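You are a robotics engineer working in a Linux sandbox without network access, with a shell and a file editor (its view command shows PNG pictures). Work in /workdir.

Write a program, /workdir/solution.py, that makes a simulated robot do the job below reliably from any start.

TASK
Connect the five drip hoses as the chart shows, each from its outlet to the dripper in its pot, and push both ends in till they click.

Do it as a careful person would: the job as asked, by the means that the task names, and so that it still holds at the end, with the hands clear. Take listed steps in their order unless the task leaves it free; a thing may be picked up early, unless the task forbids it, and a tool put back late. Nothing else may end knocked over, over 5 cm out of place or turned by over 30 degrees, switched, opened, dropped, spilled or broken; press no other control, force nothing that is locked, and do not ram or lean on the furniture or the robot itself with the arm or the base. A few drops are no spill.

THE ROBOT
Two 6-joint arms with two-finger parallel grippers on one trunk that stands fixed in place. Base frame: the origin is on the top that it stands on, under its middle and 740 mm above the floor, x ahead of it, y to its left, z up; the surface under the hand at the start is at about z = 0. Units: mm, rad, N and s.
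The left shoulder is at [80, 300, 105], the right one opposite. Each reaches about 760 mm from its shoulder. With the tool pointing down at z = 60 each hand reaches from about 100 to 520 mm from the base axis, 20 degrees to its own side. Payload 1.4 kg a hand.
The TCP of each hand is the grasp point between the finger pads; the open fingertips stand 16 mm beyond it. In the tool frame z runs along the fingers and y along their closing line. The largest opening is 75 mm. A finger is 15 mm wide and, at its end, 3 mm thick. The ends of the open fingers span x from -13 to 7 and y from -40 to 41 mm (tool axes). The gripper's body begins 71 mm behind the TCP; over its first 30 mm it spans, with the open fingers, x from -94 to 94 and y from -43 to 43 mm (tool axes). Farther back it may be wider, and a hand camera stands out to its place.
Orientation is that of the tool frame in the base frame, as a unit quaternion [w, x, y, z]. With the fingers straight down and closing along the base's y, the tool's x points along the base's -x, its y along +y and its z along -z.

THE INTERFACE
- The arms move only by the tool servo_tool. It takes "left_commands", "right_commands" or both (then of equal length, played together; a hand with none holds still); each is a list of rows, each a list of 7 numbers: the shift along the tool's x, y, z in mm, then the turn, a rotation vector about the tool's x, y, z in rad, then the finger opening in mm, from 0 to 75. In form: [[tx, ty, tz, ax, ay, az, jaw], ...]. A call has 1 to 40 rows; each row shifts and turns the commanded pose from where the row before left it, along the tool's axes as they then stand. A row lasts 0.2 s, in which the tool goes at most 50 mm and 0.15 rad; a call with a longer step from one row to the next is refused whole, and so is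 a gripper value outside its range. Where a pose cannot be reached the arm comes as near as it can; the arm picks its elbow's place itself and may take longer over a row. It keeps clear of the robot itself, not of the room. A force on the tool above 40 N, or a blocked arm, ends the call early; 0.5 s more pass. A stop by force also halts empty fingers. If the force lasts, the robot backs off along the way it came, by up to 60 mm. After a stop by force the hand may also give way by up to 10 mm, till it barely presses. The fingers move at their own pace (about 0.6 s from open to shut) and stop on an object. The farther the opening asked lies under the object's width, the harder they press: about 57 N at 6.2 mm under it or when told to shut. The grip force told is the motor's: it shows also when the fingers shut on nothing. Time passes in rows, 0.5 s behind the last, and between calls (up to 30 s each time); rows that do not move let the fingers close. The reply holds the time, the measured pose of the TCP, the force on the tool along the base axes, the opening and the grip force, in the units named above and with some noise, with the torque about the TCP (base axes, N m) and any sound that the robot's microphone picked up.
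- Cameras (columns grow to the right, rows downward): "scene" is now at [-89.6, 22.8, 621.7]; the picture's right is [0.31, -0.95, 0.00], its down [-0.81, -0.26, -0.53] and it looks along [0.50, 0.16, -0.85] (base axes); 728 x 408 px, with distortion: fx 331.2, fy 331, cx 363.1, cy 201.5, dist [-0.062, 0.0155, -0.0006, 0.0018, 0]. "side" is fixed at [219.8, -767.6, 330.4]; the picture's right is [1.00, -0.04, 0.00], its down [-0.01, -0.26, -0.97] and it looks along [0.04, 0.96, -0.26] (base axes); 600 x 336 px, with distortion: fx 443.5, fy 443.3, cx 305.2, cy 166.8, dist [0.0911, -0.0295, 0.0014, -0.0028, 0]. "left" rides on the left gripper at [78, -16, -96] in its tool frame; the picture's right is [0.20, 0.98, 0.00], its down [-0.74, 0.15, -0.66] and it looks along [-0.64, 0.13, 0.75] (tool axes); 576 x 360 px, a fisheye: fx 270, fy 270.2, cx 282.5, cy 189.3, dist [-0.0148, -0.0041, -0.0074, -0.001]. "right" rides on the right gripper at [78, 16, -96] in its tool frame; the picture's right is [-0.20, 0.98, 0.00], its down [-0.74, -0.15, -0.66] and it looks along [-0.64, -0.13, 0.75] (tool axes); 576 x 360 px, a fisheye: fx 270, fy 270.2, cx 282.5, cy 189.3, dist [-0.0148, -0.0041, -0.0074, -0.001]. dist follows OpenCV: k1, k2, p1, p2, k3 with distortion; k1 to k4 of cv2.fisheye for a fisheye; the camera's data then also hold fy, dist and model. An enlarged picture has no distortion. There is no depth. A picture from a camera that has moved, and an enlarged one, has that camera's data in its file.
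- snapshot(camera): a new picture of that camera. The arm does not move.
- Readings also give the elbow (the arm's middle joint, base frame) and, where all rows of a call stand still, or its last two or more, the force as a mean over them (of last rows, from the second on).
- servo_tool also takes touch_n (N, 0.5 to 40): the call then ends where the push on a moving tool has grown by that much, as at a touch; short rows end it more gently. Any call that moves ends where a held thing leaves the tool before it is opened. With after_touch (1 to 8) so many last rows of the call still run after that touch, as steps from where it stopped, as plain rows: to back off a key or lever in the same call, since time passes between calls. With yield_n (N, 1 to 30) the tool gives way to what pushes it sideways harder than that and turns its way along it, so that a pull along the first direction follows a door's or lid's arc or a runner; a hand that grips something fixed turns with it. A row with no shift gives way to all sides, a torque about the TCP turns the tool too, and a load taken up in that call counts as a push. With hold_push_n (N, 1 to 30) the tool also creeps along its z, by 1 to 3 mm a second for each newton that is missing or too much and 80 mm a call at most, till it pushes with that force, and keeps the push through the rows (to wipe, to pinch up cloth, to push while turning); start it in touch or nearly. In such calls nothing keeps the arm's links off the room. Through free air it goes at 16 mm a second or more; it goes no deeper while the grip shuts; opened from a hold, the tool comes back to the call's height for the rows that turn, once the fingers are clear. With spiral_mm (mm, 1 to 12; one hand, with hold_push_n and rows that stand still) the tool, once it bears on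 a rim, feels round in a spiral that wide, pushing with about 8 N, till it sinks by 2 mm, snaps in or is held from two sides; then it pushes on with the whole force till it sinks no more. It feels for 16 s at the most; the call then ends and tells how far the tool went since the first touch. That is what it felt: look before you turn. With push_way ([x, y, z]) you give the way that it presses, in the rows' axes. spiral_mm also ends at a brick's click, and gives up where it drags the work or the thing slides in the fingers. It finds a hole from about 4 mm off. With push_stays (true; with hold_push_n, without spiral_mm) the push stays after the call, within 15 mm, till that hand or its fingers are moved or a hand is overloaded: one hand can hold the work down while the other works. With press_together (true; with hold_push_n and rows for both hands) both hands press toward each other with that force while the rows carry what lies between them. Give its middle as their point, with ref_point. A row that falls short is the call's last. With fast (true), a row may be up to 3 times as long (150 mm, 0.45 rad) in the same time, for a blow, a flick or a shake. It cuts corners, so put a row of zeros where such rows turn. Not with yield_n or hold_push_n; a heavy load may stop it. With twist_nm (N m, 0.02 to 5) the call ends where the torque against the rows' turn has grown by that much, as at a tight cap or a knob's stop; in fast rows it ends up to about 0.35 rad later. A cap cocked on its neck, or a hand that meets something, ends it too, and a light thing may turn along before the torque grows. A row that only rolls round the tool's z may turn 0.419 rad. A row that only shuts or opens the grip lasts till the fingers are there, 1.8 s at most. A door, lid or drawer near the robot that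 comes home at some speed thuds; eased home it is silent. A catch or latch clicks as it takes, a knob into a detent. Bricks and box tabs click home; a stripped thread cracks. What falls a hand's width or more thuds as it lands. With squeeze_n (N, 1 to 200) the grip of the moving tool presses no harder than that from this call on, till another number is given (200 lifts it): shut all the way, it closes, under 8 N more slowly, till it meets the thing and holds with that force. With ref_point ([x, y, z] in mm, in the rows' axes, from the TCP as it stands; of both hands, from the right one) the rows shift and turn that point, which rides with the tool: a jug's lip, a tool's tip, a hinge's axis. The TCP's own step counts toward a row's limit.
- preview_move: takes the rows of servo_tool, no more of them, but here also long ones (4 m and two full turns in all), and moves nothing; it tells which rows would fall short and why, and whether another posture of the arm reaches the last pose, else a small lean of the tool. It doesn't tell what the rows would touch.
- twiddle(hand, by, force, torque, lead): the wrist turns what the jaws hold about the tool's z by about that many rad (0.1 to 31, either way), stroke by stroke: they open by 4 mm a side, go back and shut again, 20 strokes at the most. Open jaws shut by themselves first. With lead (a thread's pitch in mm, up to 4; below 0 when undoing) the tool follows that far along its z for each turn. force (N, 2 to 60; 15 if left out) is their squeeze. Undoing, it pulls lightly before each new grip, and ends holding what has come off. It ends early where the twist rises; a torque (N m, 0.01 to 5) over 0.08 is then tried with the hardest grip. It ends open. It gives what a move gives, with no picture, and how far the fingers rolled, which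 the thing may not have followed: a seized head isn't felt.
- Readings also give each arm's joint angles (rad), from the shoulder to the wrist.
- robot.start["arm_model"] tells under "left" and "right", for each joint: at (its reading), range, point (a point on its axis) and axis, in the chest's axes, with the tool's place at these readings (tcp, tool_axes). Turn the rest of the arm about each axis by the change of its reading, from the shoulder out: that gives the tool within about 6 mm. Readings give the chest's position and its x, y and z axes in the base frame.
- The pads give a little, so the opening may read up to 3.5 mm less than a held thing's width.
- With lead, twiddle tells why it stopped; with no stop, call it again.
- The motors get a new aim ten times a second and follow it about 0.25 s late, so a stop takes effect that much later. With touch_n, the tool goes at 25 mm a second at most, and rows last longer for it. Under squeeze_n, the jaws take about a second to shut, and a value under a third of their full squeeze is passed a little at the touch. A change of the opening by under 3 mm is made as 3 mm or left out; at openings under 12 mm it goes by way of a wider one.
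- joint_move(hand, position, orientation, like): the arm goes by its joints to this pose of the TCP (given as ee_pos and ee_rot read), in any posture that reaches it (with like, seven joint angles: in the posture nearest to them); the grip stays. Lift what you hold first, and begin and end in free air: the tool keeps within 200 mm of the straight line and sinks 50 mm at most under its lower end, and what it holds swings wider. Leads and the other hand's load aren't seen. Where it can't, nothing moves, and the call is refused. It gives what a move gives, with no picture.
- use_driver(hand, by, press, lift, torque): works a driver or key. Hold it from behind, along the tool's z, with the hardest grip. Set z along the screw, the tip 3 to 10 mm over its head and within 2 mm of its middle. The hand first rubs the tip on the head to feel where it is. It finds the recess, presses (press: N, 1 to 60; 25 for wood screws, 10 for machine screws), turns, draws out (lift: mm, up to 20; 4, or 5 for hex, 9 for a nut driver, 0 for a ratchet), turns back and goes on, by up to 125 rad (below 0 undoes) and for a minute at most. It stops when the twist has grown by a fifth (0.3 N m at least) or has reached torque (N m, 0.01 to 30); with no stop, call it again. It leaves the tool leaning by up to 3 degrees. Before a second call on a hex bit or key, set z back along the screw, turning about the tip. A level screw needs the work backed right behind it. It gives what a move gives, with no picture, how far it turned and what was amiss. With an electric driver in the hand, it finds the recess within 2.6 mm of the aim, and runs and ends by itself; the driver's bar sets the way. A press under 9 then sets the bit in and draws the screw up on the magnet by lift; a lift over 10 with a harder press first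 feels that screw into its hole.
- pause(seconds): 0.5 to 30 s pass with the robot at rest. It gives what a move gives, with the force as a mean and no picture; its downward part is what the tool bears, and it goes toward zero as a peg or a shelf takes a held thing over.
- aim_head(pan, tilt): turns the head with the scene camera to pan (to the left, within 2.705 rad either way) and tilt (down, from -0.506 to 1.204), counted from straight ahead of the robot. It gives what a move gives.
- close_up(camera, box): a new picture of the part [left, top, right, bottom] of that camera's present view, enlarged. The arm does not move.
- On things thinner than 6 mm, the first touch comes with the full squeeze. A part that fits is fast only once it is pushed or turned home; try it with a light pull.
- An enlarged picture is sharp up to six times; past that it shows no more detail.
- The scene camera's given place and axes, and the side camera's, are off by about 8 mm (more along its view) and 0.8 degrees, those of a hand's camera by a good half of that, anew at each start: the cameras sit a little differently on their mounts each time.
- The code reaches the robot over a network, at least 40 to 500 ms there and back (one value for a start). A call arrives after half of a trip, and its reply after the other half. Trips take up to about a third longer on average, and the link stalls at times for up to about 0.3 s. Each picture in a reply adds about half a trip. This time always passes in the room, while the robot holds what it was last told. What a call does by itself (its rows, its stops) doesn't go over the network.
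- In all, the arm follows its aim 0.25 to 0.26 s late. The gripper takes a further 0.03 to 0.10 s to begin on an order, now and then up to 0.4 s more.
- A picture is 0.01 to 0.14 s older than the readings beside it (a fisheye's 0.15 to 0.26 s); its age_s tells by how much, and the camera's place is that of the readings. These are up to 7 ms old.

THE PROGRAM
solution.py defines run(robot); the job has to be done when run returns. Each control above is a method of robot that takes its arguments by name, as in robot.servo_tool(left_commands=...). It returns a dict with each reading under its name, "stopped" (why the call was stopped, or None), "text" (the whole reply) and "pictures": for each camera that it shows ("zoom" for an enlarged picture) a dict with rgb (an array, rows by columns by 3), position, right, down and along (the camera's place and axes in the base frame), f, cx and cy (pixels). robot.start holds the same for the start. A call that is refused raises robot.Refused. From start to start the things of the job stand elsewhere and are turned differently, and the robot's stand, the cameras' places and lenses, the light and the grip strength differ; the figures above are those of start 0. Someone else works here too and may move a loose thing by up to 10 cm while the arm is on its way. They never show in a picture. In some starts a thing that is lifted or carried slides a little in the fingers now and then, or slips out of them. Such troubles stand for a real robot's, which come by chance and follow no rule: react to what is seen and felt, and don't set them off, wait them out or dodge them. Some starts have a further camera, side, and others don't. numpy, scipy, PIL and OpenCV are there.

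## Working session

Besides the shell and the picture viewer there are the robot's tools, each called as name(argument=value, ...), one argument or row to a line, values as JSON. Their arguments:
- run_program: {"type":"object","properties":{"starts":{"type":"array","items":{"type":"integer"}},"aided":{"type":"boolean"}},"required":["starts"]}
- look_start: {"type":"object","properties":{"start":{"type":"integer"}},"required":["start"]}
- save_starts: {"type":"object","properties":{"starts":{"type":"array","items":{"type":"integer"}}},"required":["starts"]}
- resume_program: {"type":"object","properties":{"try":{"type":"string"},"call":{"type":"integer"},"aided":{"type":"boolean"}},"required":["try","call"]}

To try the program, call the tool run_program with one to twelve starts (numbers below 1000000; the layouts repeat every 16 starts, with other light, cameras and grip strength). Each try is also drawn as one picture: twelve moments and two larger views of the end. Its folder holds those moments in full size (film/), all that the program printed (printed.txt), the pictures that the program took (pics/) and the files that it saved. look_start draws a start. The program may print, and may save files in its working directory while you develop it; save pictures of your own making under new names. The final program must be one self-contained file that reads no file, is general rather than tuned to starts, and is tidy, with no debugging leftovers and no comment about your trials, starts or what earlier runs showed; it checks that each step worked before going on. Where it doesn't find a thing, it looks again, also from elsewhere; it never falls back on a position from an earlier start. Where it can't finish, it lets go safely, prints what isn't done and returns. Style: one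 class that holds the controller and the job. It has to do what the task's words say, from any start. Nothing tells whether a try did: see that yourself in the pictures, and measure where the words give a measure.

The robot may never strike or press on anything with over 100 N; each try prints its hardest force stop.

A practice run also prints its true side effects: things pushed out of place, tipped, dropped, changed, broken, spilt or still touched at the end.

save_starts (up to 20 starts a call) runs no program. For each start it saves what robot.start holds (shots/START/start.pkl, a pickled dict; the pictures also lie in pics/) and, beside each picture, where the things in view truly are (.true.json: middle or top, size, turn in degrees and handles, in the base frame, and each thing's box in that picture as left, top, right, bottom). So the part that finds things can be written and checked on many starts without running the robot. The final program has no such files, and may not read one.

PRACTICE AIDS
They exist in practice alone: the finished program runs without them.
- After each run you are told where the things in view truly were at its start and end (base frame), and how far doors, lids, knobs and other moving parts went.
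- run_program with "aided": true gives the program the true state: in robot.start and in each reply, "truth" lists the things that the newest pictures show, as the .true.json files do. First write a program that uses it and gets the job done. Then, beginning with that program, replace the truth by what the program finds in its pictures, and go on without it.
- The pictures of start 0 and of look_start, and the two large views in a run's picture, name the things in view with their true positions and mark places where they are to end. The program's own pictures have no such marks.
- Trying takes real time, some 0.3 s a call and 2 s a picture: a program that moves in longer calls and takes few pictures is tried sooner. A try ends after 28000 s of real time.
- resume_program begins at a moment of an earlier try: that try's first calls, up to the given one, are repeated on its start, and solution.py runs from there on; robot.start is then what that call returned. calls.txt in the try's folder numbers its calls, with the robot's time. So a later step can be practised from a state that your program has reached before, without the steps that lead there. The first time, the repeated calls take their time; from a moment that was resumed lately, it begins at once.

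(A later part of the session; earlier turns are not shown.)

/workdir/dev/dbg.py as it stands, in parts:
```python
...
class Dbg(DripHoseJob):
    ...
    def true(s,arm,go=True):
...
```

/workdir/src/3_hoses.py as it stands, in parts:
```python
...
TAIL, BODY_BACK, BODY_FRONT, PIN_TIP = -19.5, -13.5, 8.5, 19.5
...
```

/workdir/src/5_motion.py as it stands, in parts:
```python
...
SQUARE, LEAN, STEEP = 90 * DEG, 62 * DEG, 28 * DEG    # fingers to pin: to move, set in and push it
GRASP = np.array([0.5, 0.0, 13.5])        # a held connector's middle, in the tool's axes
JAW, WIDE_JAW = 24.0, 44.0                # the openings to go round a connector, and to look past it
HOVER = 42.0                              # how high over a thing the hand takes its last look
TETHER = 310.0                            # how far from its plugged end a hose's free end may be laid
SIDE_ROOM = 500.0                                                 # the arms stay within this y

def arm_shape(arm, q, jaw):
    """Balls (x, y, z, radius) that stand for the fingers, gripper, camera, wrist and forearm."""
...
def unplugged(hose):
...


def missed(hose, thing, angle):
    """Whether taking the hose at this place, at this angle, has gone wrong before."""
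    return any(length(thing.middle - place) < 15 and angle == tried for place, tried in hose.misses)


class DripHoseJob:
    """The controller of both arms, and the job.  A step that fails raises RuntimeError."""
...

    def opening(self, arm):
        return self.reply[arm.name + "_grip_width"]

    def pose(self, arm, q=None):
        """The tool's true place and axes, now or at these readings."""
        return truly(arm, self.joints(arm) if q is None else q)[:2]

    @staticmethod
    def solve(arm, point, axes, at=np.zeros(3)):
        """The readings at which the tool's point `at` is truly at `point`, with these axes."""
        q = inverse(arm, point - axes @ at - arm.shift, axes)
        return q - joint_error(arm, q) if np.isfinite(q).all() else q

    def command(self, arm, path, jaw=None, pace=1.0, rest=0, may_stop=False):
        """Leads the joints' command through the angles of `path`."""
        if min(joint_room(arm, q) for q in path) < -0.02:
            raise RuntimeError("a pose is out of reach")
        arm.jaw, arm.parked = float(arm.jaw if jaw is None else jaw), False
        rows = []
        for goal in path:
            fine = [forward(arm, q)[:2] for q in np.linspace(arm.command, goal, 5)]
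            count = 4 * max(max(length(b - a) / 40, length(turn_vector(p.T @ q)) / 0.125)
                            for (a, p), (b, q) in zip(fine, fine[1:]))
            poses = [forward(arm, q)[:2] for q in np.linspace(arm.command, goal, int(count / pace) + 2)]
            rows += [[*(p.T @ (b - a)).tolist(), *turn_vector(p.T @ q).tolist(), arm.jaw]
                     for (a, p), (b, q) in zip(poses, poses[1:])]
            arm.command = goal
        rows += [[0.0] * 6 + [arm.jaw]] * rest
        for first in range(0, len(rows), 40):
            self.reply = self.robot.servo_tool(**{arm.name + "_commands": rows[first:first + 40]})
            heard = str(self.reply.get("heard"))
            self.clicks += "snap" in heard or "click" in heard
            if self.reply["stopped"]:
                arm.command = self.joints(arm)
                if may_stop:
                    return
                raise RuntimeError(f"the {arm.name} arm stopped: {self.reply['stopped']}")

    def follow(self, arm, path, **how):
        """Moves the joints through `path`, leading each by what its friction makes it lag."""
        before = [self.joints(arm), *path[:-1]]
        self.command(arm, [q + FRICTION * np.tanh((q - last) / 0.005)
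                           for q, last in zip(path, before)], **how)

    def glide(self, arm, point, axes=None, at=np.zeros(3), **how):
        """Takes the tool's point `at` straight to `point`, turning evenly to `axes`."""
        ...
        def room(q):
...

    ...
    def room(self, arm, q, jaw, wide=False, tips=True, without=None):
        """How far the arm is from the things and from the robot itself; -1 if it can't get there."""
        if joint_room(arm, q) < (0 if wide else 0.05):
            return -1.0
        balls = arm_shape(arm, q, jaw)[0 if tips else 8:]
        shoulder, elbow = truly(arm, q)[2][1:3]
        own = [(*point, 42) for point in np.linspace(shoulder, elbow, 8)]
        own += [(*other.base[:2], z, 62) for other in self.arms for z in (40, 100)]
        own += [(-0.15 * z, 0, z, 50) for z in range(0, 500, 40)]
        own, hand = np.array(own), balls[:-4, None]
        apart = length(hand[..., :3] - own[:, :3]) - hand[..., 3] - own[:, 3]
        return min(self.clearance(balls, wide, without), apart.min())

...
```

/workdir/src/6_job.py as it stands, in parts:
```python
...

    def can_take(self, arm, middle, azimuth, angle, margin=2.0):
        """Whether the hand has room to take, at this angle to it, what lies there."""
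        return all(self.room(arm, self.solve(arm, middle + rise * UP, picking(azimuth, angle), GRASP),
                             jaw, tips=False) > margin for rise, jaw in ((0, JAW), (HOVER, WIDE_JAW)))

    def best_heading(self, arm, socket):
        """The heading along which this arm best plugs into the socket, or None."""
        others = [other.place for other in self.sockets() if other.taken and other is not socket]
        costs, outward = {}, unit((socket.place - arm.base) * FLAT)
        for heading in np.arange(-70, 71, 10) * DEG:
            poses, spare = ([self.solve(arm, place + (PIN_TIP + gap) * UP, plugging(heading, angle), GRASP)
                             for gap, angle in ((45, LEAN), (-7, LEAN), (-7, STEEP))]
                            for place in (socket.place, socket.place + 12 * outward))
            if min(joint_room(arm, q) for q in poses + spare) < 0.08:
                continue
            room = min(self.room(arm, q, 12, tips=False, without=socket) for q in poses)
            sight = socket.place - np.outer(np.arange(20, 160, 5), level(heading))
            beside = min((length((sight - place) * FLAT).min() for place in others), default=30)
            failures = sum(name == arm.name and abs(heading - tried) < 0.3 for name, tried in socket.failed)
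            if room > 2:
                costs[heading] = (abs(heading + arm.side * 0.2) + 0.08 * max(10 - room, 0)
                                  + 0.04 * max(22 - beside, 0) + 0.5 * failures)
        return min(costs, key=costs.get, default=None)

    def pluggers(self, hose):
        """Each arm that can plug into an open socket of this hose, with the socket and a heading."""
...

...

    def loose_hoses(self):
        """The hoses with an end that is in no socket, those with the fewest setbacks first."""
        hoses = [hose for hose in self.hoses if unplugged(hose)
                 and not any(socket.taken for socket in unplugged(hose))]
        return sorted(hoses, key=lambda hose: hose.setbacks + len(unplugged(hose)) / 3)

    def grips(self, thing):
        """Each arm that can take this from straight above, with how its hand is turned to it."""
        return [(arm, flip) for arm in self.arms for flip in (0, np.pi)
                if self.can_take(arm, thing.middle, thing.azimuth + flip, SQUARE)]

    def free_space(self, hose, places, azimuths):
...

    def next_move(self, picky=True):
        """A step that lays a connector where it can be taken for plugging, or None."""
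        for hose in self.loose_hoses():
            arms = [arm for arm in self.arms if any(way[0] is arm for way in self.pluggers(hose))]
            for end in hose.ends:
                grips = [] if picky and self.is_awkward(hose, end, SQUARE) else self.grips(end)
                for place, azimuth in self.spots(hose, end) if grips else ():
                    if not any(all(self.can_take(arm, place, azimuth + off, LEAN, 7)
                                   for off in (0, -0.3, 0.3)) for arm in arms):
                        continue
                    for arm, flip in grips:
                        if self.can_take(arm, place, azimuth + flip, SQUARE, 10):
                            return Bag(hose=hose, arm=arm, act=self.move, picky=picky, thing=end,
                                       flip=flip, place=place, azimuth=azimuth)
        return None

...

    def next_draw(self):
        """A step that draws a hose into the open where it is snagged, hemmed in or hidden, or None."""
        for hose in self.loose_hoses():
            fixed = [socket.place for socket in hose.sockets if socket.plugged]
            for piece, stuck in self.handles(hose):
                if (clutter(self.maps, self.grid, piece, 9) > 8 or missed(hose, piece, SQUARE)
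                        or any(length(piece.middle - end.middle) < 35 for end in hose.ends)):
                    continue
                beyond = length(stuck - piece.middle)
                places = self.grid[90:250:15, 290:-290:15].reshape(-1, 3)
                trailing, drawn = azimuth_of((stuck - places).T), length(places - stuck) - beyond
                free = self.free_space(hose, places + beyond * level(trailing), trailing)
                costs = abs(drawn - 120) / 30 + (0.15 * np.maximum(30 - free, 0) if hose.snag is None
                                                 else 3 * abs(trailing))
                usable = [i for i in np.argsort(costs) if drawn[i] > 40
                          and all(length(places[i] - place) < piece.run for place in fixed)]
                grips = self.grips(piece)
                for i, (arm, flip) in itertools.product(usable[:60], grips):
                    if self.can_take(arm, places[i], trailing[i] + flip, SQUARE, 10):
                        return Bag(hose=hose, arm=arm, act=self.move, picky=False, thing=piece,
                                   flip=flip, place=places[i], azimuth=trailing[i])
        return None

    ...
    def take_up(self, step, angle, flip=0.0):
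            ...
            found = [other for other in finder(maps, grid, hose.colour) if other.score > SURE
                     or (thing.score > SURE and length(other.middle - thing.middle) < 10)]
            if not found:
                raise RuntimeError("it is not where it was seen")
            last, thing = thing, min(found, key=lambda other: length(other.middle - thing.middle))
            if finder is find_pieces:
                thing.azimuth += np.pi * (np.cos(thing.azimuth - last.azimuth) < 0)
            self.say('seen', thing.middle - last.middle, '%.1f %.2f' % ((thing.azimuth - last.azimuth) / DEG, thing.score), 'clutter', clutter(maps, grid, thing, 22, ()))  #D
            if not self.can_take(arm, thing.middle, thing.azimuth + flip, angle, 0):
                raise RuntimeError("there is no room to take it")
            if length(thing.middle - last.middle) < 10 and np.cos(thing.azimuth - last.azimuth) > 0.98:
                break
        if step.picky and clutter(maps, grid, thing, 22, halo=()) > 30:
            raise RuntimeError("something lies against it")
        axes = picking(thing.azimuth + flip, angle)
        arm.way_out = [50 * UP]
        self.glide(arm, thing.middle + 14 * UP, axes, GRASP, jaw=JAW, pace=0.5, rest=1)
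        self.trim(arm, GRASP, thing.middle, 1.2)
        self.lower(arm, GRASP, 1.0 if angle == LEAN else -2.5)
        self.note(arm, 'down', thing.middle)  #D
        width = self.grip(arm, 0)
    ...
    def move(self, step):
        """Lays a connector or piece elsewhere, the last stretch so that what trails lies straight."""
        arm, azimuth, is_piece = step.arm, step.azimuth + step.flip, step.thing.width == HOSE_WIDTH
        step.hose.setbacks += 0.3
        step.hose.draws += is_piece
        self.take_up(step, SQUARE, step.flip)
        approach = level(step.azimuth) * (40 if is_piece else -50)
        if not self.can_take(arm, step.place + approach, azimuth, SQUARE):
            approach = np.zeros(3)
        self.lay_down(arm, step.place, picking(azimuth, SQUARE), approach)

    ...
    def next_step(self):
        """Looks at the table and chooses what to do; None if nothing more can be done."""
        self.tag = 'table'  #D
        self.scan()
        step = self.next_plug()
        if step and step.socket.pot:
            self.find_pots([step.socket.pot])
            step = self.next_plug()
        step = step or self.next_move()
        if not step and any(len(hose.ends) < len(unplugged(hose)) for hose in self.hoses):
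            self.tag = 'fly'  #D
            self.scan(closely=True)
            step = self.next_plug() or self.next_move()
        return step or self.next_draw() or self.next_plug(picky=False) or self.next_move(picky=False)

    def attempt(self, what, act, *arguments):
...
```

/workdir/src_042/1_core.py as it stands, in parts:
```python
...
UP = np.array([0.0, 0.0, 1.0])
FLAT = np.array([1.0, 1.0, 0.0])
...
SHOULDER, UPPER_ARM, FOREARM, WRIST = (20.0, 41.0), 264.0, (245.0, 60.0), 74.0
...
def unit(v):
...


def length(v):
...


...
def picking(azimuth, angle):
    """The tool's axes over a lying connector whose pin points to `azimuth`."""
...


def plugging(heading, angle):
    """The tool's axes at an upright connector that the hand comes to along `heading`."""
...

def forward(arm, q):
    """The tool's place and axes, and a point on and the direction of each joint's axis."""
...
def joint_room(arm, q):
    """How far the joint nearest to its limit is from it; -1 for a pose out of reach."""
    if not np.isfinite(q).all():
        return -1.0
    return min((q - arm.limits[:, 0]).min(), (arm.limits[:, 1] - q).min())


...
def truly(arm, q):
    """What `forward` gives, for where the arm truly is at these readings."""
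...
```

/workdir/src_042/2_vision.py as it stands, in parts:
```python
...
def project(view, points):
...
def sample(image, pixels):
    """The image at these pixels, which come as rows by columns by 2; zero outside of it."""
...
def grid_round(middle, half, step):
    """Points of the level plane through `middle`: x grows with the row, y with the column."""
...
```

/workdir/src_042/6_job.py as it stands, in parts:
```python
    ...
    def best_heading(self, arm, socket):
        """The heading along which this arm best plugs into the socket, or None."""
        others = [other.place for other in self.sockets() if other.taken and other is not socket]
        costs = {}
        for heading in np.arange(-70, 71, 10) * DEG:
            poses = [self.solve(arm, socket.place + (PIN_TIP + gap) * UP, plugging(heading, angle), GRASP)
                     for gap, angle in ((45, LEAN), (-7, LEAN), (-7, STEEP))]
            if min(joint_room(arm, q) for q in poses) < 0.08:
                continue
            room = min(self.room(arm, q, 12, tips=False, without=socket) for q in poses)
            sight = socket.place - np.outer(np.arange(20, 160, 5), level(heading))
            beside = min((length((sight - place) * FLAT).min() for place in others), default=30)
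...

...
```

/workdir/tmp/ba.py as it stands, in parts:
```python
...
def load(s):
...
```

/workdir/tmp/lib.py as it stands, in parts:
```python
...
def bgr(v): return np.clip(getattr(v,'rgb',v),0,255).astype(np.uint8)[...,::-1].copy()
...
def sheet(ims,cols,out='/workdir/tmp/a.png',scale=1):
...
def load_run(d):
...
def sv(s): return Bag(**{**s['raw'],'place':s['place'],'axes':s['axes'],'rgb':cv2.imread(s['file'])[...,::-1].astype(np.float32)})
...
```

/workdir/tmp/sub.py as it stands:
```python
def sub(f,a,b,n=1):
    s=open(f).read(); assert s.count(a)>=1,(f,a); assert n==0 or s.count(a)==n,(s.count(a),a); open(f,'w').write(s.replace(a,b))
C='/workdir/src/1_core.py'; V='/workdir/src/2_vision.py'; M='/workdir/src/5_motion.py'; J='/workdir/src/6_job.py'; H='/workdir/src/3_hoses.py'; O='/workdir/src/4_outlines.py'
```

```bash
cd /workdir && cat tmp/show.py; cat src/2_vision.py
```

```text
exec(open('/workdir/tmp/lib.py').read())
# usage: show.py run cols width tag1,tag2 [slice]
r=sorted(glob.glob('/workdir/runs/'+sys.argv[1]+'*'))[-1]; S=load_run(r); tags=sys.argv[4].split(','); W=int(sys.argv[3]); ims=[]
L=[s for s in S['shots'] if (s['zoom'] or s['tag']=='pick') and any(s['tag'].startswith(t) for t in tags)]
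if len(sys.argv)>5: L=eval('L['+sys.argv[5]+']')
for s in L:
    im=cv2.imread(s['file']); k=W/im.shape[1]; im=cv2.resize(im,None,fx=k,fy=k,interpolation=cv2.INTER_AREA)
    if s['cam']!='scene': im=im[::-1,::-1].copy()
    cv2.putText(im,'%d %s'%(s['n'],s['tag']),(3,14),0,.45,(0,255,255),1); ims.append(im)
sheet(ims,int(sys.argv[2]))
# The things of the job.
POT_HUES = {"red": 356, "orange": 22, "yellow": 45, "blue": 215, "purple": 275}
CHART_BARS = {"green": (0.22, 0.56, 0.32), "black": (0.22, 0.22, 0.24), "white": (1.0, 1.0, 1.0),
              "brown": (0.55, 0.37, 0.28), "grey": (0.68, 0.69, 0.74)}         # as parts of white
PITCH = 50.0
DIGIT_PITCH, DIGIT_Z, DIGIT_AHEAD = 49.5, 18.0, 21.0     # on the slope before the outlets
OUTLET_Z, DRIPPER_Z, RIM_Z, PLANT_Z = 44.0, 95.0, 78.0, 150.0
OUTLET_HEIGHT, DRIPPER_HEIGHT = 10.0, 20.3
POT_RADIUS, SOCKET_RADIUS, RING_RADIUS = 46.0, 9.5, 3.9


def view_of(picture):
    """A picture with its camera's data, as the functions below take it."""
    u, _, vt = np.linalg.svd(np.column_stack([picture[k] for k in ("right", "down", "along")]))
    return Bag(rgb=np.asarray(picture["rgb"], np.float32), axes=u @ vt,
               place=np.array(picture["position"], float),
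               focal=np.array([picture["f"], picture.get("fy", picture["f"])]),
               centre=np.array([picture["cx"], picture["cy"]]),
               dist=picture.get("dist"), fisheye=picture.get("model") == "fisheye")


def placed(view, place, axes):
    return Bag(**{**vars(view), "place": place, "axes": axes})


def through_lens(view, xy):
    """Where the lens puts what an ideal camera of its kind would show at xy."""
    if view.dist is None:
        return xy
    x, y, k = xy[..., 0], xy[..., 1], view.dist
    r2 = x * x + y * y
    if view.fisheye:
        r2 = np.minimum(r2, 1.7)
        return xy * (1 + r2 * (k[0] + r2 * (k[1] + r2 * (k[2] + r2 * k[3]))))[..., None]
    gain = 1 + r2 * (k[0] + r2 * (k[1] + r2 * k[4]))
    return np.stack([x * gain + 2 * k[2] * x * y + k[3] * (r2 + 2 * x * x),
                     y * gain + 2 * k[3] * x * y + k[2] * (r2 + 2 * y * y)], -1)


def project(view, points):
    seen = (np.asarray(points, float) - view.place) @ view.axes
    if view.fisheye:
        xy = unit(seen[..., :2]) * np.arctan2(length(seen[..., :2]), seen[..., 2])[..., None]
    else:
        xy = seen[..., :2] / np.maximum(seen[..., 2:], 1.0)
    return through_lens(view, xy) * view.focal + view.centre


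def on_level(view, pixels, z):
    """The points at height z that these pixels show."""
    bent = (np.asarray(pixels, float) - view.centre) / view.focal
    xy = bent.copy()
    for _ in range(10):
        xy += bent - through_lens(view, xy)
    off = length(xy)[..., None]
    rays = np.concatenate([unit(xy) * np.sin(off), np.cos(off)] if view.fisheye
                          else [xy, np.ones_like(off)], -1) @ view.axes.T
    return view.place + rays * ((z - view.place[2]) / rays[..., 2])[..., None]


def sample(image, pixels):
    """The image at these pixels, which come as rows by columns by 2; zero outside of it."""
    return cv2.remap(image, np.asarray(pixels, np.float32), None, cv2.INTER_LINEAR)


def blur(image, sigma):
    return cv2.GaussianBlur(image, (0, 0), sigma)


def disc(diameter):
    return cv2.getStructuringElement(cv2.MORPH_ELLIPSE, (int(diameter) | 1,) * 2)


def grid_round(middle, half, step):
    """Points of the level plane through `middle`: x grows with the row, y with the column."""
    half = np.broadcast_to(half, 2)
    x, y = (np.arange(-h, h + step / 2, step) for h in half)
    return middle + np.stack(np.meshgrid(x, y, [0.0], indexing="ij"), -1)[:, :, 0]


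def peak_of(scores):
    return np.unravel_index(np.argmax(scores), scores.shape)


def white_of(rgb):
    soft = blur(rgb, 1.2)
    pale = soft.min(-1)
    return soft[pale >= np.percentile(pale, 98)].mean(0)


def pot_colour_masks(rgb, white):
    """For each pot colour, the pixels that have it."""
    hue, saturation, value = cv2.split(cv2.cvtColor(blur(rgb, 0.7) / white, cv2.COLOR_RGB2HSV))
    off = np.abs((hue[..., None] - list(POT_HUES.values()) + 180) % 360 - 180)
    vivid = (saturation > 0.4) & (value > 0.3) & (off.min(-1) < 22)
    least = {"blue": 0.55, "yellow": 0.6, "orange": 0.6}
    return {name: vivid & (off.argmin(-1) == i) & (saturation > least.get(name, 0))
            for i, name in enumerate(POT_HUES)}


def blobs(mask, least, widest):
    """Each blob's window in the picture, its mask there, and the mask of a band round it."""
    count, labels, stats, _ = cv2.connectedComponentsWithStats(mask.astype(np.uint8))
    for i, (left, top, width, height, area) in enumerate(stats[1:], 1):
        inside = min(left, top, mask.shape[1] - left - width, mask.shape[0] - top - height) > 4
        if inside and area >= least and max(width, height) <= widest:
            window = np.s_[top - 5:top + height + 5, left - 5:left + width + 5]
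            blob = (labels[window] == i).astype(np.uint8)
            yield window, blob > 0, cv2.dilate(blob, disc(9)) > cv2.dilate(blob, disc(5))


def middle_of(window, weights):
    rows, columns = np.mgrid[window]
    return np.array([(weights * columns).sum(), (weights * rows).sum()]) / weights.sum()


def digit_spots(view):
    """The middles of white marks on black, as the manifold's digits are."""
    pale = blur(view.rgb, 0.6).min(-1)
    ground = cv2.morphologyEx(pale, cv2.MORPH_OPEN, disc(21))
    spots = []
    for window, blob, band in blobs((pale > 1.7 * ground + 15) & (ground < 100), 10, 70):
        bright, dark = np.percentile(pale[window][blob], 80), np.percentile(pale[window][band], 90)
        red, _, blue = np.median(view.rgb[window][band], 0)
        if bright > 100 and dark < 0.55 * bright and red < 1.6 * blue + 10:        # not a ring on brass
            near = cv2.dilate(blob.astype(np.uint8), disc(5))
            spots.append(middle_of(window, near * np.maximum(pale[window] - dark, 0)))
    return np.reshape(spots, (-1, 2))


def icon_spots(view):
    """The middle of each pot icon of the chart that is in full view, by its colour."""
    white = white_of(view.rgb)
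    pale = (view.rgb / white).min(-1)
    spots = {}
    for name, mask in pot_colour_masks(view.rgb, white).items():
        mask = cv2.morphologyEx(mask.astype(np.uint8), cv2.MORPH_OPEN, disc(5))
        found = [(blob.sum(), *middle_of(window, blob)) for window, blob, band in blobs(mask, 40, 90)
                 if np.percentile(pale[window][band], 15) > 0.65 and blob.mean() > 0.2]
        if found:
            spots[name] = np.array(max(found)[1:])
    return spots


def read_chart(view):
    """The hose and the pot colour of each line of the chart from the top down, or None."""
    icons = icon_spots(view)
    if len(icons) < len(POT_HUES):
        return None
    pots = sorted(icons, key=lambda name: icons[name][1])
    pitches = np.gradient([icons[name][1] for name in pots])
    misfit = []
    for name, pitch in zip(pots, pitches):
        window = np.stack(np.meshgrid(np.linspace(-1.4, -0.9, 9), np.linspace(0, 0.45, 24)), -1)
        strip = sample(view.rgb, icons[name] + pitch * window).mean(1)
        paper = np.percentile(strip, 85, axis=0)
        bar = min((np.median(strip[i:i + 9], 0) for i in range(16)), key=np.sum) / paper
        misfit.append(length(bar - np.array(list(CHART_BARS.values()))))
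    order = min(itertools.permutations(range(len(pots))),
                key=lambda order: np.array(misfit)[range(len(pots)), order].sum())
    if max(row[i] for row, i in zip(misfit, order)) > 0.35:
        return None
    return [(list(CHART_BARS)[i], pot) for i, pot in zip(order, pots)]


def digit_row(view):
    """The places of the manifold's five digits from left to right, or None."""
    spots = on_level(view, digit_spots(view), DIGIT_Z)
    rows = []
    for first, last in itertools.permutations(spots, 2):
        if first[1] > last[1] and abs(length(last - first) - 4 * PITCH) < 14:
            gaps = length(np.linspace(first, last, 5)[:, None] - spots)
            if gaps.min(1).max() < 5:
                rows.append((gaps.min(1).sum(), spots[gaps.argmin(1)]))
    return min(rows, key=lambda row: row[0])[1] if rows else None


def match_digits(expected, spots, gate):
    """Pairs of digit number and pixel: within `gate`, or without one by the whole row's pattern."""
    if not len(spots):
        return []
    offsets = spots[None] - expected[:, None]
    if gate is None:
        gate = 0.35 * length(np.diff(expected, axis=0)).min()
        shift = min(offsets[2], key=lambda shift: length(offsets - shift).min(1).max())
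        offsets = offsets - shift
        if length(offsets).min(1).max() > gate:
            return []
    return [(i, spots[gaps.argmin()]) for i, gaps in enumerate(length(offsets)) if gaps.min() <= gate]


def finger_tips(view, expected, behind):
    """The pixels of the two dark fingertips, which point from `behind` to about `expected`."""
    grey = blur(view.rgb.max(-1), 1.0)
    dark = (grey < 0.62 * np.percentile(grey, 70)).astype(np.uint8)
    _, labels = cv2.connectedComponents(cv2.morphologyEx(dark, cv2.MORPH_OPEN, disc(5)))
    tips = []
    for tip, root in zip(expected, behind):
        pixels = np.argwhere(labels)[:, ::-1]
        if not len(pixels):
            return None
        column, row = pixels[length(pixels - root).argmin()]
        pixels = np.argwhere(labels == labels[row, column])[:, ::-1]
        pixels = pixels[length(pixels - tip) < 1.5 * length(tip - root)]
        ahead = pixels @ unit(tip - root)
        tips.append(pixels[ahead > ahead.max() - 3].mean(0))
    return np.array(tips)


def find_pot(views, white, name, middle, half):
    """The middle of that pot's rim and how much of the rim is seen, in a region of the table."""
    step = 2.0
    grid = grid_round(middle * FLAT + RIM_Z * UP, half, step)
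    masks = [sample(pot_colour_masks(view.rgb, white)[name].astype(np.float32), project(view, grid))
             for view in views]
    radius = length(grid_round(np.zeros(3), POT_RADIUS + 8, step))
    rim, soil = np.abs(radius - POT_RADIUS + 2.5) < 2, radius < POT_RADIUS - 20
    scores = cv2.filter2D(np.max(masks, 0), -1, rim / rim.sum() - soil / soil.sum())
    return grid[peak_of(scores)], scores.max()


def find_ring(view, guess, half):
    """The best place near `guess`, at its height, for a socket's white ring, and its score to 1."""
    step = 0.4
    grid = grid_round(guess, half + 8, step)
    pale = blur(sample(np.log(view.rgb.min(-1) + 20), project(view, grid)), 0.8)
    size = pale.shape[::-1]

    def at(offset):
        return cv2.warpAffine(pale, np.float32([[1, 0, -offset[1] / step], [0, 1, -offset[0] / step]]),
                              size, borderMode=cv2.BORDER_REPLICATE)

    scores = 0
    for out in level(np.arange(16) * np.pi / 8):
        ridge = at(out * RING_RADIUS) - np.maximum(at(out * 1.6), at(out * 6.6))
        scores = scores + np.clip(ridge / 0.25, -1, 1) / 16
    scores[length(grid - guess) > half] = -1
    return grid[peak_of(scores)], scores.max()
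```

```bash
cd /workdir && python3 -c "
import cv2
im=cv2.imread('shots/2/pics/000_scene.png'); cv2.imwrite('tmp/b.png',cv2.resize(im,None,fx=2,fy=2,interpolation=cv2.INTER_CUBIC))
import json
for t in json.load(open('shots/2/pics/000_scene.true.json')):
    if isinstance(t,dict) and ('black' in t['name'] or 'manifold' in t['name'] or 'green' in t['name']): print(t)
"; python3 tmp/show.py 046_start194 2 800 table '0:1' ; python3 - <<'P'
exec(open('/workdir/tmp/lib.py').read())
S=load_run('/workdir/runs/046_start194')
L=[s for s in S['shots'] if s['tag']=='table' and s['zoom']]
print([s['n'] for s in L])
grid=grid_round(np.array([270,0,6.]),(230,490),.6)
def top(ss):
    ims=[sample(sv(s).rgb,project(sv(s),grid)) for s in ss]
    im=np.where((grid[...,1:2]<0),ims[0],ims[1]); return bgr(im[::-1,::-1])
sheet([top(L[1:3]),top(L[-2:])],1)
P
```

```text
[60, 61, 62, 80, 81, 82, 124, 125, 126, 127, 159, 160, 161, 204, 205, 206, 225, 226, 227, 262, 263, 264, 265, 298, 299, 300, 320, 321, 322, 336, 337, 338, 345, 346, 347]
```

View /workdir/tmp/a.png

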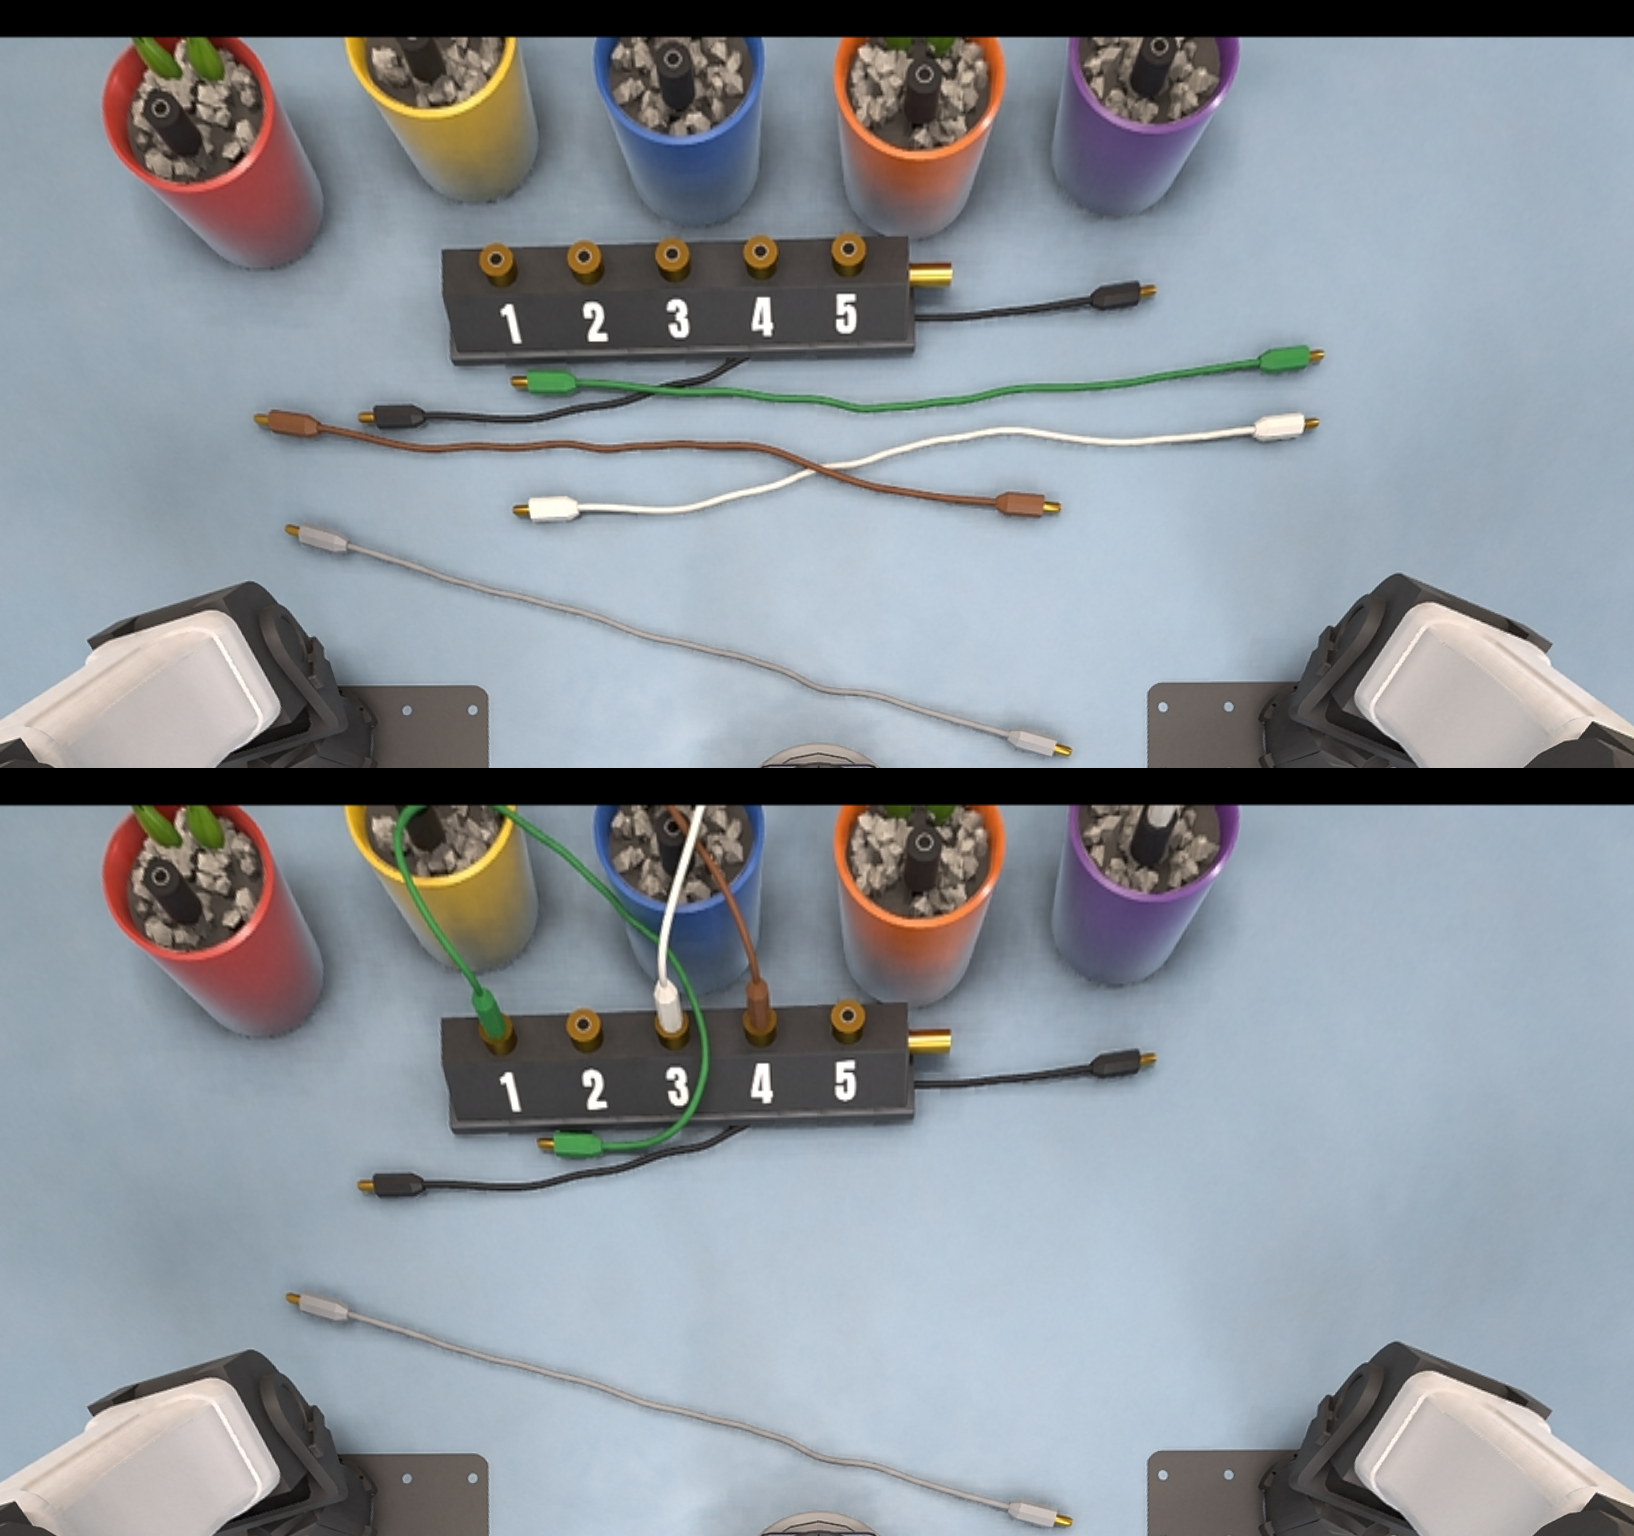

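```bash
cd /workdir && cp -r src src_046 && python3 - <<'P'
exec(open('tmp/sub.py').read())
sub(C,'''    """How far the joint nearest to its limit is from it; -1 for a pose out of reach."""
    if not np.isfinite(q).all():
        return -1.0
    return min((q - arm.limits[:, 0]).min(), (arm.limits[:, 1] - q).min())''',
'''    """How far the joints are from their limits and from a stretched elbow; -1 if out of reach."""
    if not np.isfinite(q).all():
        return -1.0
    bend = q[2] + np.arctan2(*FOREARM) - np.pi / 2
    return min((q - arm.limits[:, 0]).min(), (arm.limits[:, 1] - q).min(), 0.43 * bend ** 2)''')
sub(M,'''        """How far the arm is from the things and from the robot itself; -1 if it can't get there."""
        if joint_room(arm, q) < (0 if wide else 0.05):
            return -1.0
''','''        """How far the arm is from the things and from the robot itself, if it can get there."""
        if joint_room(arm, q) < -0.02:
            return -np.inf
''')
sub(M,'''        own += [(*other.base[:2], z, 62) for other in self.arms for z in (40, 100)]
''','''        own += [(*other.base[:2], z, 62) for other in self.arms for z in (40, 100)]
        own += [(other.base[0] - 22, other.base[1] + y, 69, 64)                 # the arms' foot plates
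                for other in self.arms for y in (-70, -35, 0, 35, 70)]
''')
sub(M,'''def missed(hose, thing, angle):
    """Whether taking the hose at this place, at this angle, has gone wrong before."""
    return any(''','''def misses(hose, thing, angle):
    """How often taking the hose at this place, at this angle, has gone wrong."""
    return sum(''')
sub(J,'''    def can_take(self, arm, middle, azimuth, angle, margin=2.0):
        """Whether the hand has room to take, at this angle to it, what lies there."""
        return all(self.room(arm, self.solve(arm, middle + rise * UP, picking(azimuth, angle), GRASP),
                             jaw, tips=False) > margin for rise, jaw in ((0, JAW), (HOVER, WIDE_JAW)))
''','''    def leeway(self, arm, middle, azimuth, angle):
        """The mm of room and reach that the hand has to spare to take what lies there at this angle."""
        spare = np.inf
        for rise, jaw in ((0, JAW), (HOVER, WIDE_JAW)):
            q = self.solve(arm, middle + rise * UP, picking(azimuth, angle), GRASP)
            spare = min(spare, 200 * (joint_room(arm, q) - 0.05), self.room(arm, q, jaw, tips=False))
        return spare
''')
sub(J,'''        costs, outward = {}, unit((socket.place - arm.base) * FLAT)
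''','''        costs = {}
''')
sub(J,'''            poses, spare = ([self.solve(arm, place + (PIN_TIP + gap) * UP, plugging(heading, angle), GRASP)
                             for gap, angle in ((45, LEAN), (-7, LEAN), (-7, STEEP))]
                            for place in (socket.place, socket.place + 12 * outward))
            if min(joint_room(arm, q) for q in poses + spare) < 0.08:
''','''            poses = [self.solve(arm, socket.place + (PIN_TIP + gap) * UP, plugging(heading, angle), GRASP)
                     for gap, angle in ((45, LEAN), (-7, LEAN), (-7, STEEP))]
            if min(joint_room(arm, q) for q in poses) < 0.08:
''')
s=open(J).read()
a=s.index('    @staticmethod\n    def is_awkward'); b=s.index('    def loose_hoses')
s=s[:a]+'''    @staticmethod
    def is_awkward(hose, end, angle, daring):
        """Whether to leave a connector be for now: it was missed there, or it isn't free."""
        is_bound = (end.hemmed or hose.snag is not None) and hose.draws < 3
        return misses(hose, end, angle) > daring or (is_bound and not daring)

    def next_plug(self, daring=0):
        """The best step that plugs an end in as things lie, or None."""
        options = []
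        for hose in self.hoses:
            ways = self.pluggers(hose)
            takes = [(None, *way) for way in ways if way[1].taken]
            takes = takes or [(end, *way) for end in hose.ends for way in ways
                              if self.leeway(way[0], end.middle, end.azimuth, LEAN) > LEAST_LEEWAY[daring]]
            for end, arm, socket, heading in takes:
                if end and self.is_awkward(hose, end, LEAN, daring):
                    continue
                cost = (2 * hose.setbacks + sum(name == arm.name for name, _ in socket.failed)
                        + max(length((socket.place - arm.base) * FLAT) - 420, 0) / 100)
                if end and len(unplugged(hose)) == 2:
                    drag = max((length(other.middle - socket.place) - 340
                                for other in hose.ends if other is not end), default=100)
                    follows = [other for other, _, second, _ in takes
                               if other is not end and second is not socket]
                    cost += (1.5 + 1.5 * bool(socket.pot) + 2 * (not follows) + max(drag, 0) / 200
                             + any(other.hemmed for other in follows) - end.middle[0] / 1000)
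                options.append(Bag(cost=cost, hose=hose, arm=arm, act=self.plug, daring=daring,
                                   thing=end, socket=socket, heading=heading))
        return min(options, key=lambda option: option.cost, default=None)

'''+s[b:]
open(J,'w').write(s)
sub(J,'''    def grips(self, thing):
        """Each arm that can take this from straight above, with how its hand is turned to it."""
        return [(arm, flip) for arm in self.arms for flip in (0, np.pi)
                if self.can_take(arm, thing.middle, thing.azimuth + flip, SQUARE)]
''','''    def grips(self, thing, daring):
        """Each arm that can take this from straight above and how its hand is turned, the best first."""
        ways = [(self.leeway(arm, thing.middle, thing.azimuth + flip, SQUARE), arm, flip)
                for arm in self.arms for flip in (0, np.pi)]
        ways.sort(key=lambda way: length(thing.middle - way[1].base) / 100 - min(way[0], 15))
        return [(arm, flip) for spare, arm, flip in ways if spare > LEAST_LEEWAY[daring]]
''')
sub(J,'def next_move(self, picky=True):','def next_move(self, daring=0):')
sub(J,'grips = [] if picky and self.is_awkward(hose, end, SQUARE) else self.grips(end)','grips = [] if self.is_awkward(hose, end, SQUARE, daring) else self.grips(end, daring)')
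sub(J,'all(self.can_take(arm, place, azimuth + off, LEAN, 7)','all(self.leeway(arm, place, azimuth + off, LEAN) > 7')
sub(J,'if self.can_take(arm, place, azimuth + flip, SQUARE, 10):','if self.leeway(arm, place, azimuth + flip, SQUARE) > 10:')
sub(J,'act=self.move, picky=picky, thing=end','act=self.move, daring=daring, thing=end')
sub(J,'def next_draw(self):','def next_draw(self, daring=0):')
sub(J,'> 8 or missed(hose, piece, SQUARE)','> 8 or misses(hose, piece, SQUARE) > daring')
sub(J,'grips = self.grips(piece)','grips = self.grips(piece, daring)')
sub(J,'if self.can_take(arm, places[i], trailing[i] + flip, SQUARE, 10):','if self.leeway(arm, places[i], trailing[i] + flip, SQUARE) > 10:')
sub(J,'act=self.move, picky=False, thing=piece','act=self.move, daring=1, thing=piece')
sub(J,'if not self.can_take(arm, thing.middle, thing.azimuth + flip, angle, 0):','if self.leeway(arm, thing.middle, thing.azimuth + flip, angle) < LEAST_LEEWAY[step.daring] - 4:')
sub(J,'if step.picky and clutter','if not step.daring and clutter')
sub(J,'if not self.can_take(arm, step.place + approach, azimuth, SQUARE):','if self.leeway(arm, step.place + approach, azimuth, SQUARE) < 2:')
sub(J,'''        return step or self.next_draw() or self.next_plug(picky=False) or self.next_move(picky=False)
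''','''        step = step or self.next_draw()
        for daring in range(1, len(LEAST_LEEWAY)):
            step = step or self.next_plug(daring) or self.next_move(daring) or self.next_draw(daring)
        return step
''')
sub(M,'''SIDE_ROOM = 500.0 ''','''LEAST_LEEWAY = (2, -1, -3, -4, -4)        # the room a hand must have, for ever more daring tries
SIDE_ROOM = 500.0 ''')
P
cat > tmp/t9.py <<'P'
exec(open('/workdir/tmp/lib.py').read())
class R_: pass
r=R_(); r.start=pickle.load(open('/workdir/shots/2/start.pkl','rb')); g=DripHoseJob(r); a=g.arms[0]
Q,Y=pickle.load(open('/workdir/tmp/prev.pkl','rb'))
def own_room(q):
    balls=arm_shape(a,q,24); g.clearance=lambda *k:1e3
    return g.room(a,q,24,tips=False)
m=np.array([own_room(q) for q in Q])
for t in (-10,-5,-2,0,2,5,10,15,20): print(t,'bad above',(m[Y]>t).sum(),'good below',(m[~Y]<=t).sum())
print(Y.sum(),(~Y).sum())
for q,x in list(zip(Q[Y&(m>2)],m[Y&(m>2)]))[:25]:
    p,A,j,d=forward(a,q); print(q,round(x),p.round(),A[:,2],j[4].round())
P
python3 tmp/t9.py
```

```text
-10 bad above 309 good below 88
-5 bad above 258 good below 126
-2 bad above 225 good below 159
0 bad above 203 good below 192
2 bad above 181 good below 220
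5 bad above 145 good below 267
10 bad above 94 good below 380
15 bad above 46 good below 516
20 bad above 28 good below 642
464 2288
[ 0.08 -1.05  2.64  1.05  1.57  0.99] 3 [188. 253.  69.] [ 0.48 -0.04 -0.88] [133. 294. 226.]
[1.45 0.09 2.02 0.91 1.57 0.27] 13 [82. 28. 51.] [ 0.02 -0.12 -0.99] [ 97.   8. 221.]
[ 0.42 -0.51  2.68  0.95  1.13  1.08] 5 [119. 158.  38.] [-0.15 -0.4  -0.91] [178. 247. 173.]
[ 0.24 -0.66  2.51  1.22  1.96 -0.88] 22 [176. 369.  87.] [ 0.15  0.35 -0.92] [172. 273. 229.]
[ 1.09 -0.96  2.66  1.    2.06 -1.71] 10 [230. 225. 106.] [ 0.59 -0.12 -0.8 ] [100. 224. 218.]
[-0.6  -1.2   2.7   1.1   2.06 -1.68] 3 [ 95. 465. 109.] [ 0.12  0.65 -0.75] [103. 330. 215.]
[ 1.49  0.35  1.87  1.24  1.77 -0.38] 11 [127.  76.  43.] [ 0.17  0.33 -0.93] [ 86. -17. 182.]
[-0.73 -0.97  2.79  1.02  1.12  1.13] 6 [205. 285.  48.] [ 0.49 -0.15 -0.86] [117. 351. 180.]
[-0.12 -0.72  2.66  1.03  1.93 -0.8 ] 7 [151. 401.  51.] [ 0.11  0.37 -0.92] [168. 314. 198.]
[ 0.55 -0.26  2.41  1.25  1.25  0.67] 14 [104. 180.  69.] [-0.37 -0.14 -0.92] [206. 210. 206.]
[-0.86 -1.11  2.67  1.08  1.57  1.29] 9 [178. 373.  69.] [ 0.31  0.36 -0.88] [101. 348. 221.]
[ 1.28 -0.48  2.55  0.71  1.08  1.54] 17 [ 8. 64. 87.] [-0.36 -0.43 -0.83] [108. 138. 205.]
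[ 2.27 -0.27  2.2   1.03  1.94 -0.83] 17 [ -5.  81. 109.] [ 0.17 -0.36 -0.92] [-78. 136. 255.]
[-0.12 -1.    2.62  1.02  1.57 -0.99] 7 [194. 353.  73.] [ 0.48  0.06 -0.88] [140. 310. 230.]
[-0.54 -0.31  2.54  1.04  1.89 -0.68] 11 [112. 423.  37.] [-0.26  0.21 -0.94] [198. 383. 181.]
[ 2.37 -0.42  2.4   1.03  1.91 -0.72] 16 [  3. 130.  81.] [ 0.14 -0.33 -0.93] [-63. 181. 232.]
[ 0.55 -0.72  2.47  1.26  1.25  0.68] 8 [ 98. 184.  93.] [-0.06 -0.33 -0.94] [152. 244. 245.]
[-0.79 -0.51  2.6   1.01  1.21  0.8 ] 21 [201. 316.  47.] [ 0.28 -0.22 -0.93] [156. 396. 192.]
[1.41 0.58 1.5  1.42 1.48 0.18] 23 [83. 16. 50.] [-0.15  0.33 -0.93] [122. -77. 190.]
[ 2.47 -0.62  2.57  0.77  2.05 -1.42] 35 [-19.  88. 100.] [ 0.   -0.59 -0.8 ] [-55. 208. 219.]
[ 1.46 -0.1   2.33  1.13  1.71 -0.27] 4 [109. 173.  43.] [ 0.12  0.23 -0.97] [ 83.  93. 193.]
[1.44 0.19 1.89 0.94 1.57 1.7 ] 9 [ 63. -51.  60.] [ 0.02 -0.12 -0.99] [102. -19. 224.]
[ 1.65  0.52  1.59  1.23  1.95 -0.85] 6 [125. -29.  55.] [ 0.38  0.15 -0.91] [ 29. -76. 189.]
[ 2.4  -0.41  2.19  1.2   1.94 -0.8 ] 55 [ -6. 118. 136.] [ 0.13 -0.37 -0.92] [-71. 179. 284.]
[ 0.84 -1.02  2.63  1.03  1.57  1.21] 4 [125. 166.  75.] [ 0.32 -0.36 -0.88] [112. 242. 229.]
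```

```bash
cd /workdir && cat > tmp/t9.py <<'P'
exec(open('/workdir/tmp/lib.py').read())
class R_: pass
r=R_(); r.start=pickle.load(open('/workdir/shots/2/start.pkl','rb')); g=DripHoseJob(r); a=g.arms[0]
Q,Y=pickle.load(open('/workdir/tmp/prev.pkl','rb'))
B=np.array([arm_shape(a,q,24) for q in Q]); JJ=np.array([truly(a,q)[2] for q in Q])
def seg(P,A,Bb):
    d=Bb-A; t=np.clip(((P-A)*d).sum(-1)/(d*d).sum(-1),0,1); return length(P-A-t[...,None]*d)
P=B[...,:3]; Rr=B[...,3]
def gaps(x,sl=np.s_[:]):
    x0,z0,L,R,Rb,zb,Ru,Rt,s,tx=x
    f=lambda A,Bb,k:(seg(P[:,k],np.array(A),np.array(Bb))-Rr[:,k])
    return [f([x0,300-L,z0],[x0,300+L,z0],sl)-R,f([80,300,0.],[80,300,zb],np.s_[:-4])-Rb,f(JJ[:,None,1],JJ[:,None,2],np.s_[:-4])-Ru,f([tx,0,0.],[tx-s*6,0,600.],sl)-Rt]
def rep(x,sl):
    G=gaps(x,sl); M=np.array([k.min(1) for k in G]); m=M.min(0)
    print(x,[(t,int((m[Y]>t).sum()),int((m[~Y]<=t).sum())) for t in (0,5,10,15)])
    return G,M,m
x=[58,69,71,58,58,109,41,63,58,22]
G,M,m=rep(x,np.s_[:])
for i in range(4):
    k=Y&(M.argmin(0)==i)&(m<10); print(i,k.sum(),np.bincount(G[i][k].argmin(1),minlength=41))
rep(x,np.s_[:-4]); rep(x,np.s_[8:-4])
rep([58,69,71,58,58,109,41,63,15,22],np.s_[:-4])
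rep([58,69,71,58,58,109,41,55,15,15],np.s_[:-4])
P
python3 tmp/t9.py
```

```text
[58, 69, 71, 58, 58, 109, 41, 63, 58, 22] [(0, 101, 218), (5, 41, 355), (10, 14, 506), (15, 4, 658)]
0 220 [ 8  9  0  0 20 13  2  1  2  4 10  1  0  4  5  3  5  2 20 22  6  8 11  0  3 19  0 13 15  0 13  1  0  0  0  0  0  0  0  0  0]
1 100 [ 0  2  0  0  0  0  0  0  0  0  0  0  0  0  0  0  0  0  0  2  3  0  6  0  9 12  0  3 17  0 28 17  0  1  0  0  0  0  0  0  0]
2 23 [ 0  0  0  0  0  0  0  0  0  0  0  0  0  0  0  0  0  0  0  1  0  0  0  0  0  0  0  0  0  0  2 20  0  0  0  0  0  0  0  0  0]
3 107 [16 14  8  3  0  0  7  0  2  0  4  0  1  0  1  0 16  3  0  0  0  0  7  0  0  1  0  0  1  0  0  1  0  0  0  0 22  0  0  0  0]
[58, 69, 71, 58, 58, 109, 41, 63, 58, 22] [(0, 101, 218), (5, 41, 355), (10, 14, 506), (15, 4, 658)]
[58, 69, 71, 58, 58, 109, 41, 63, 58, 22] [(0, 145, 177), (5, 79, 306), (10, 47, 439), (15, 21, 579)]
[58, 69, 71, 58, 58, 109, 41, 63, 15, 22] [(0, 78, 445), (5, 32, 593), (10, 17, 752), (15, 13, 882)]
[58, 69, 71, 58, 58, 109, 41, 55, 15, 15] [(0, 92, 331), (5, 39, 480), (10, 19, 643), (15, 13, 790)]
```

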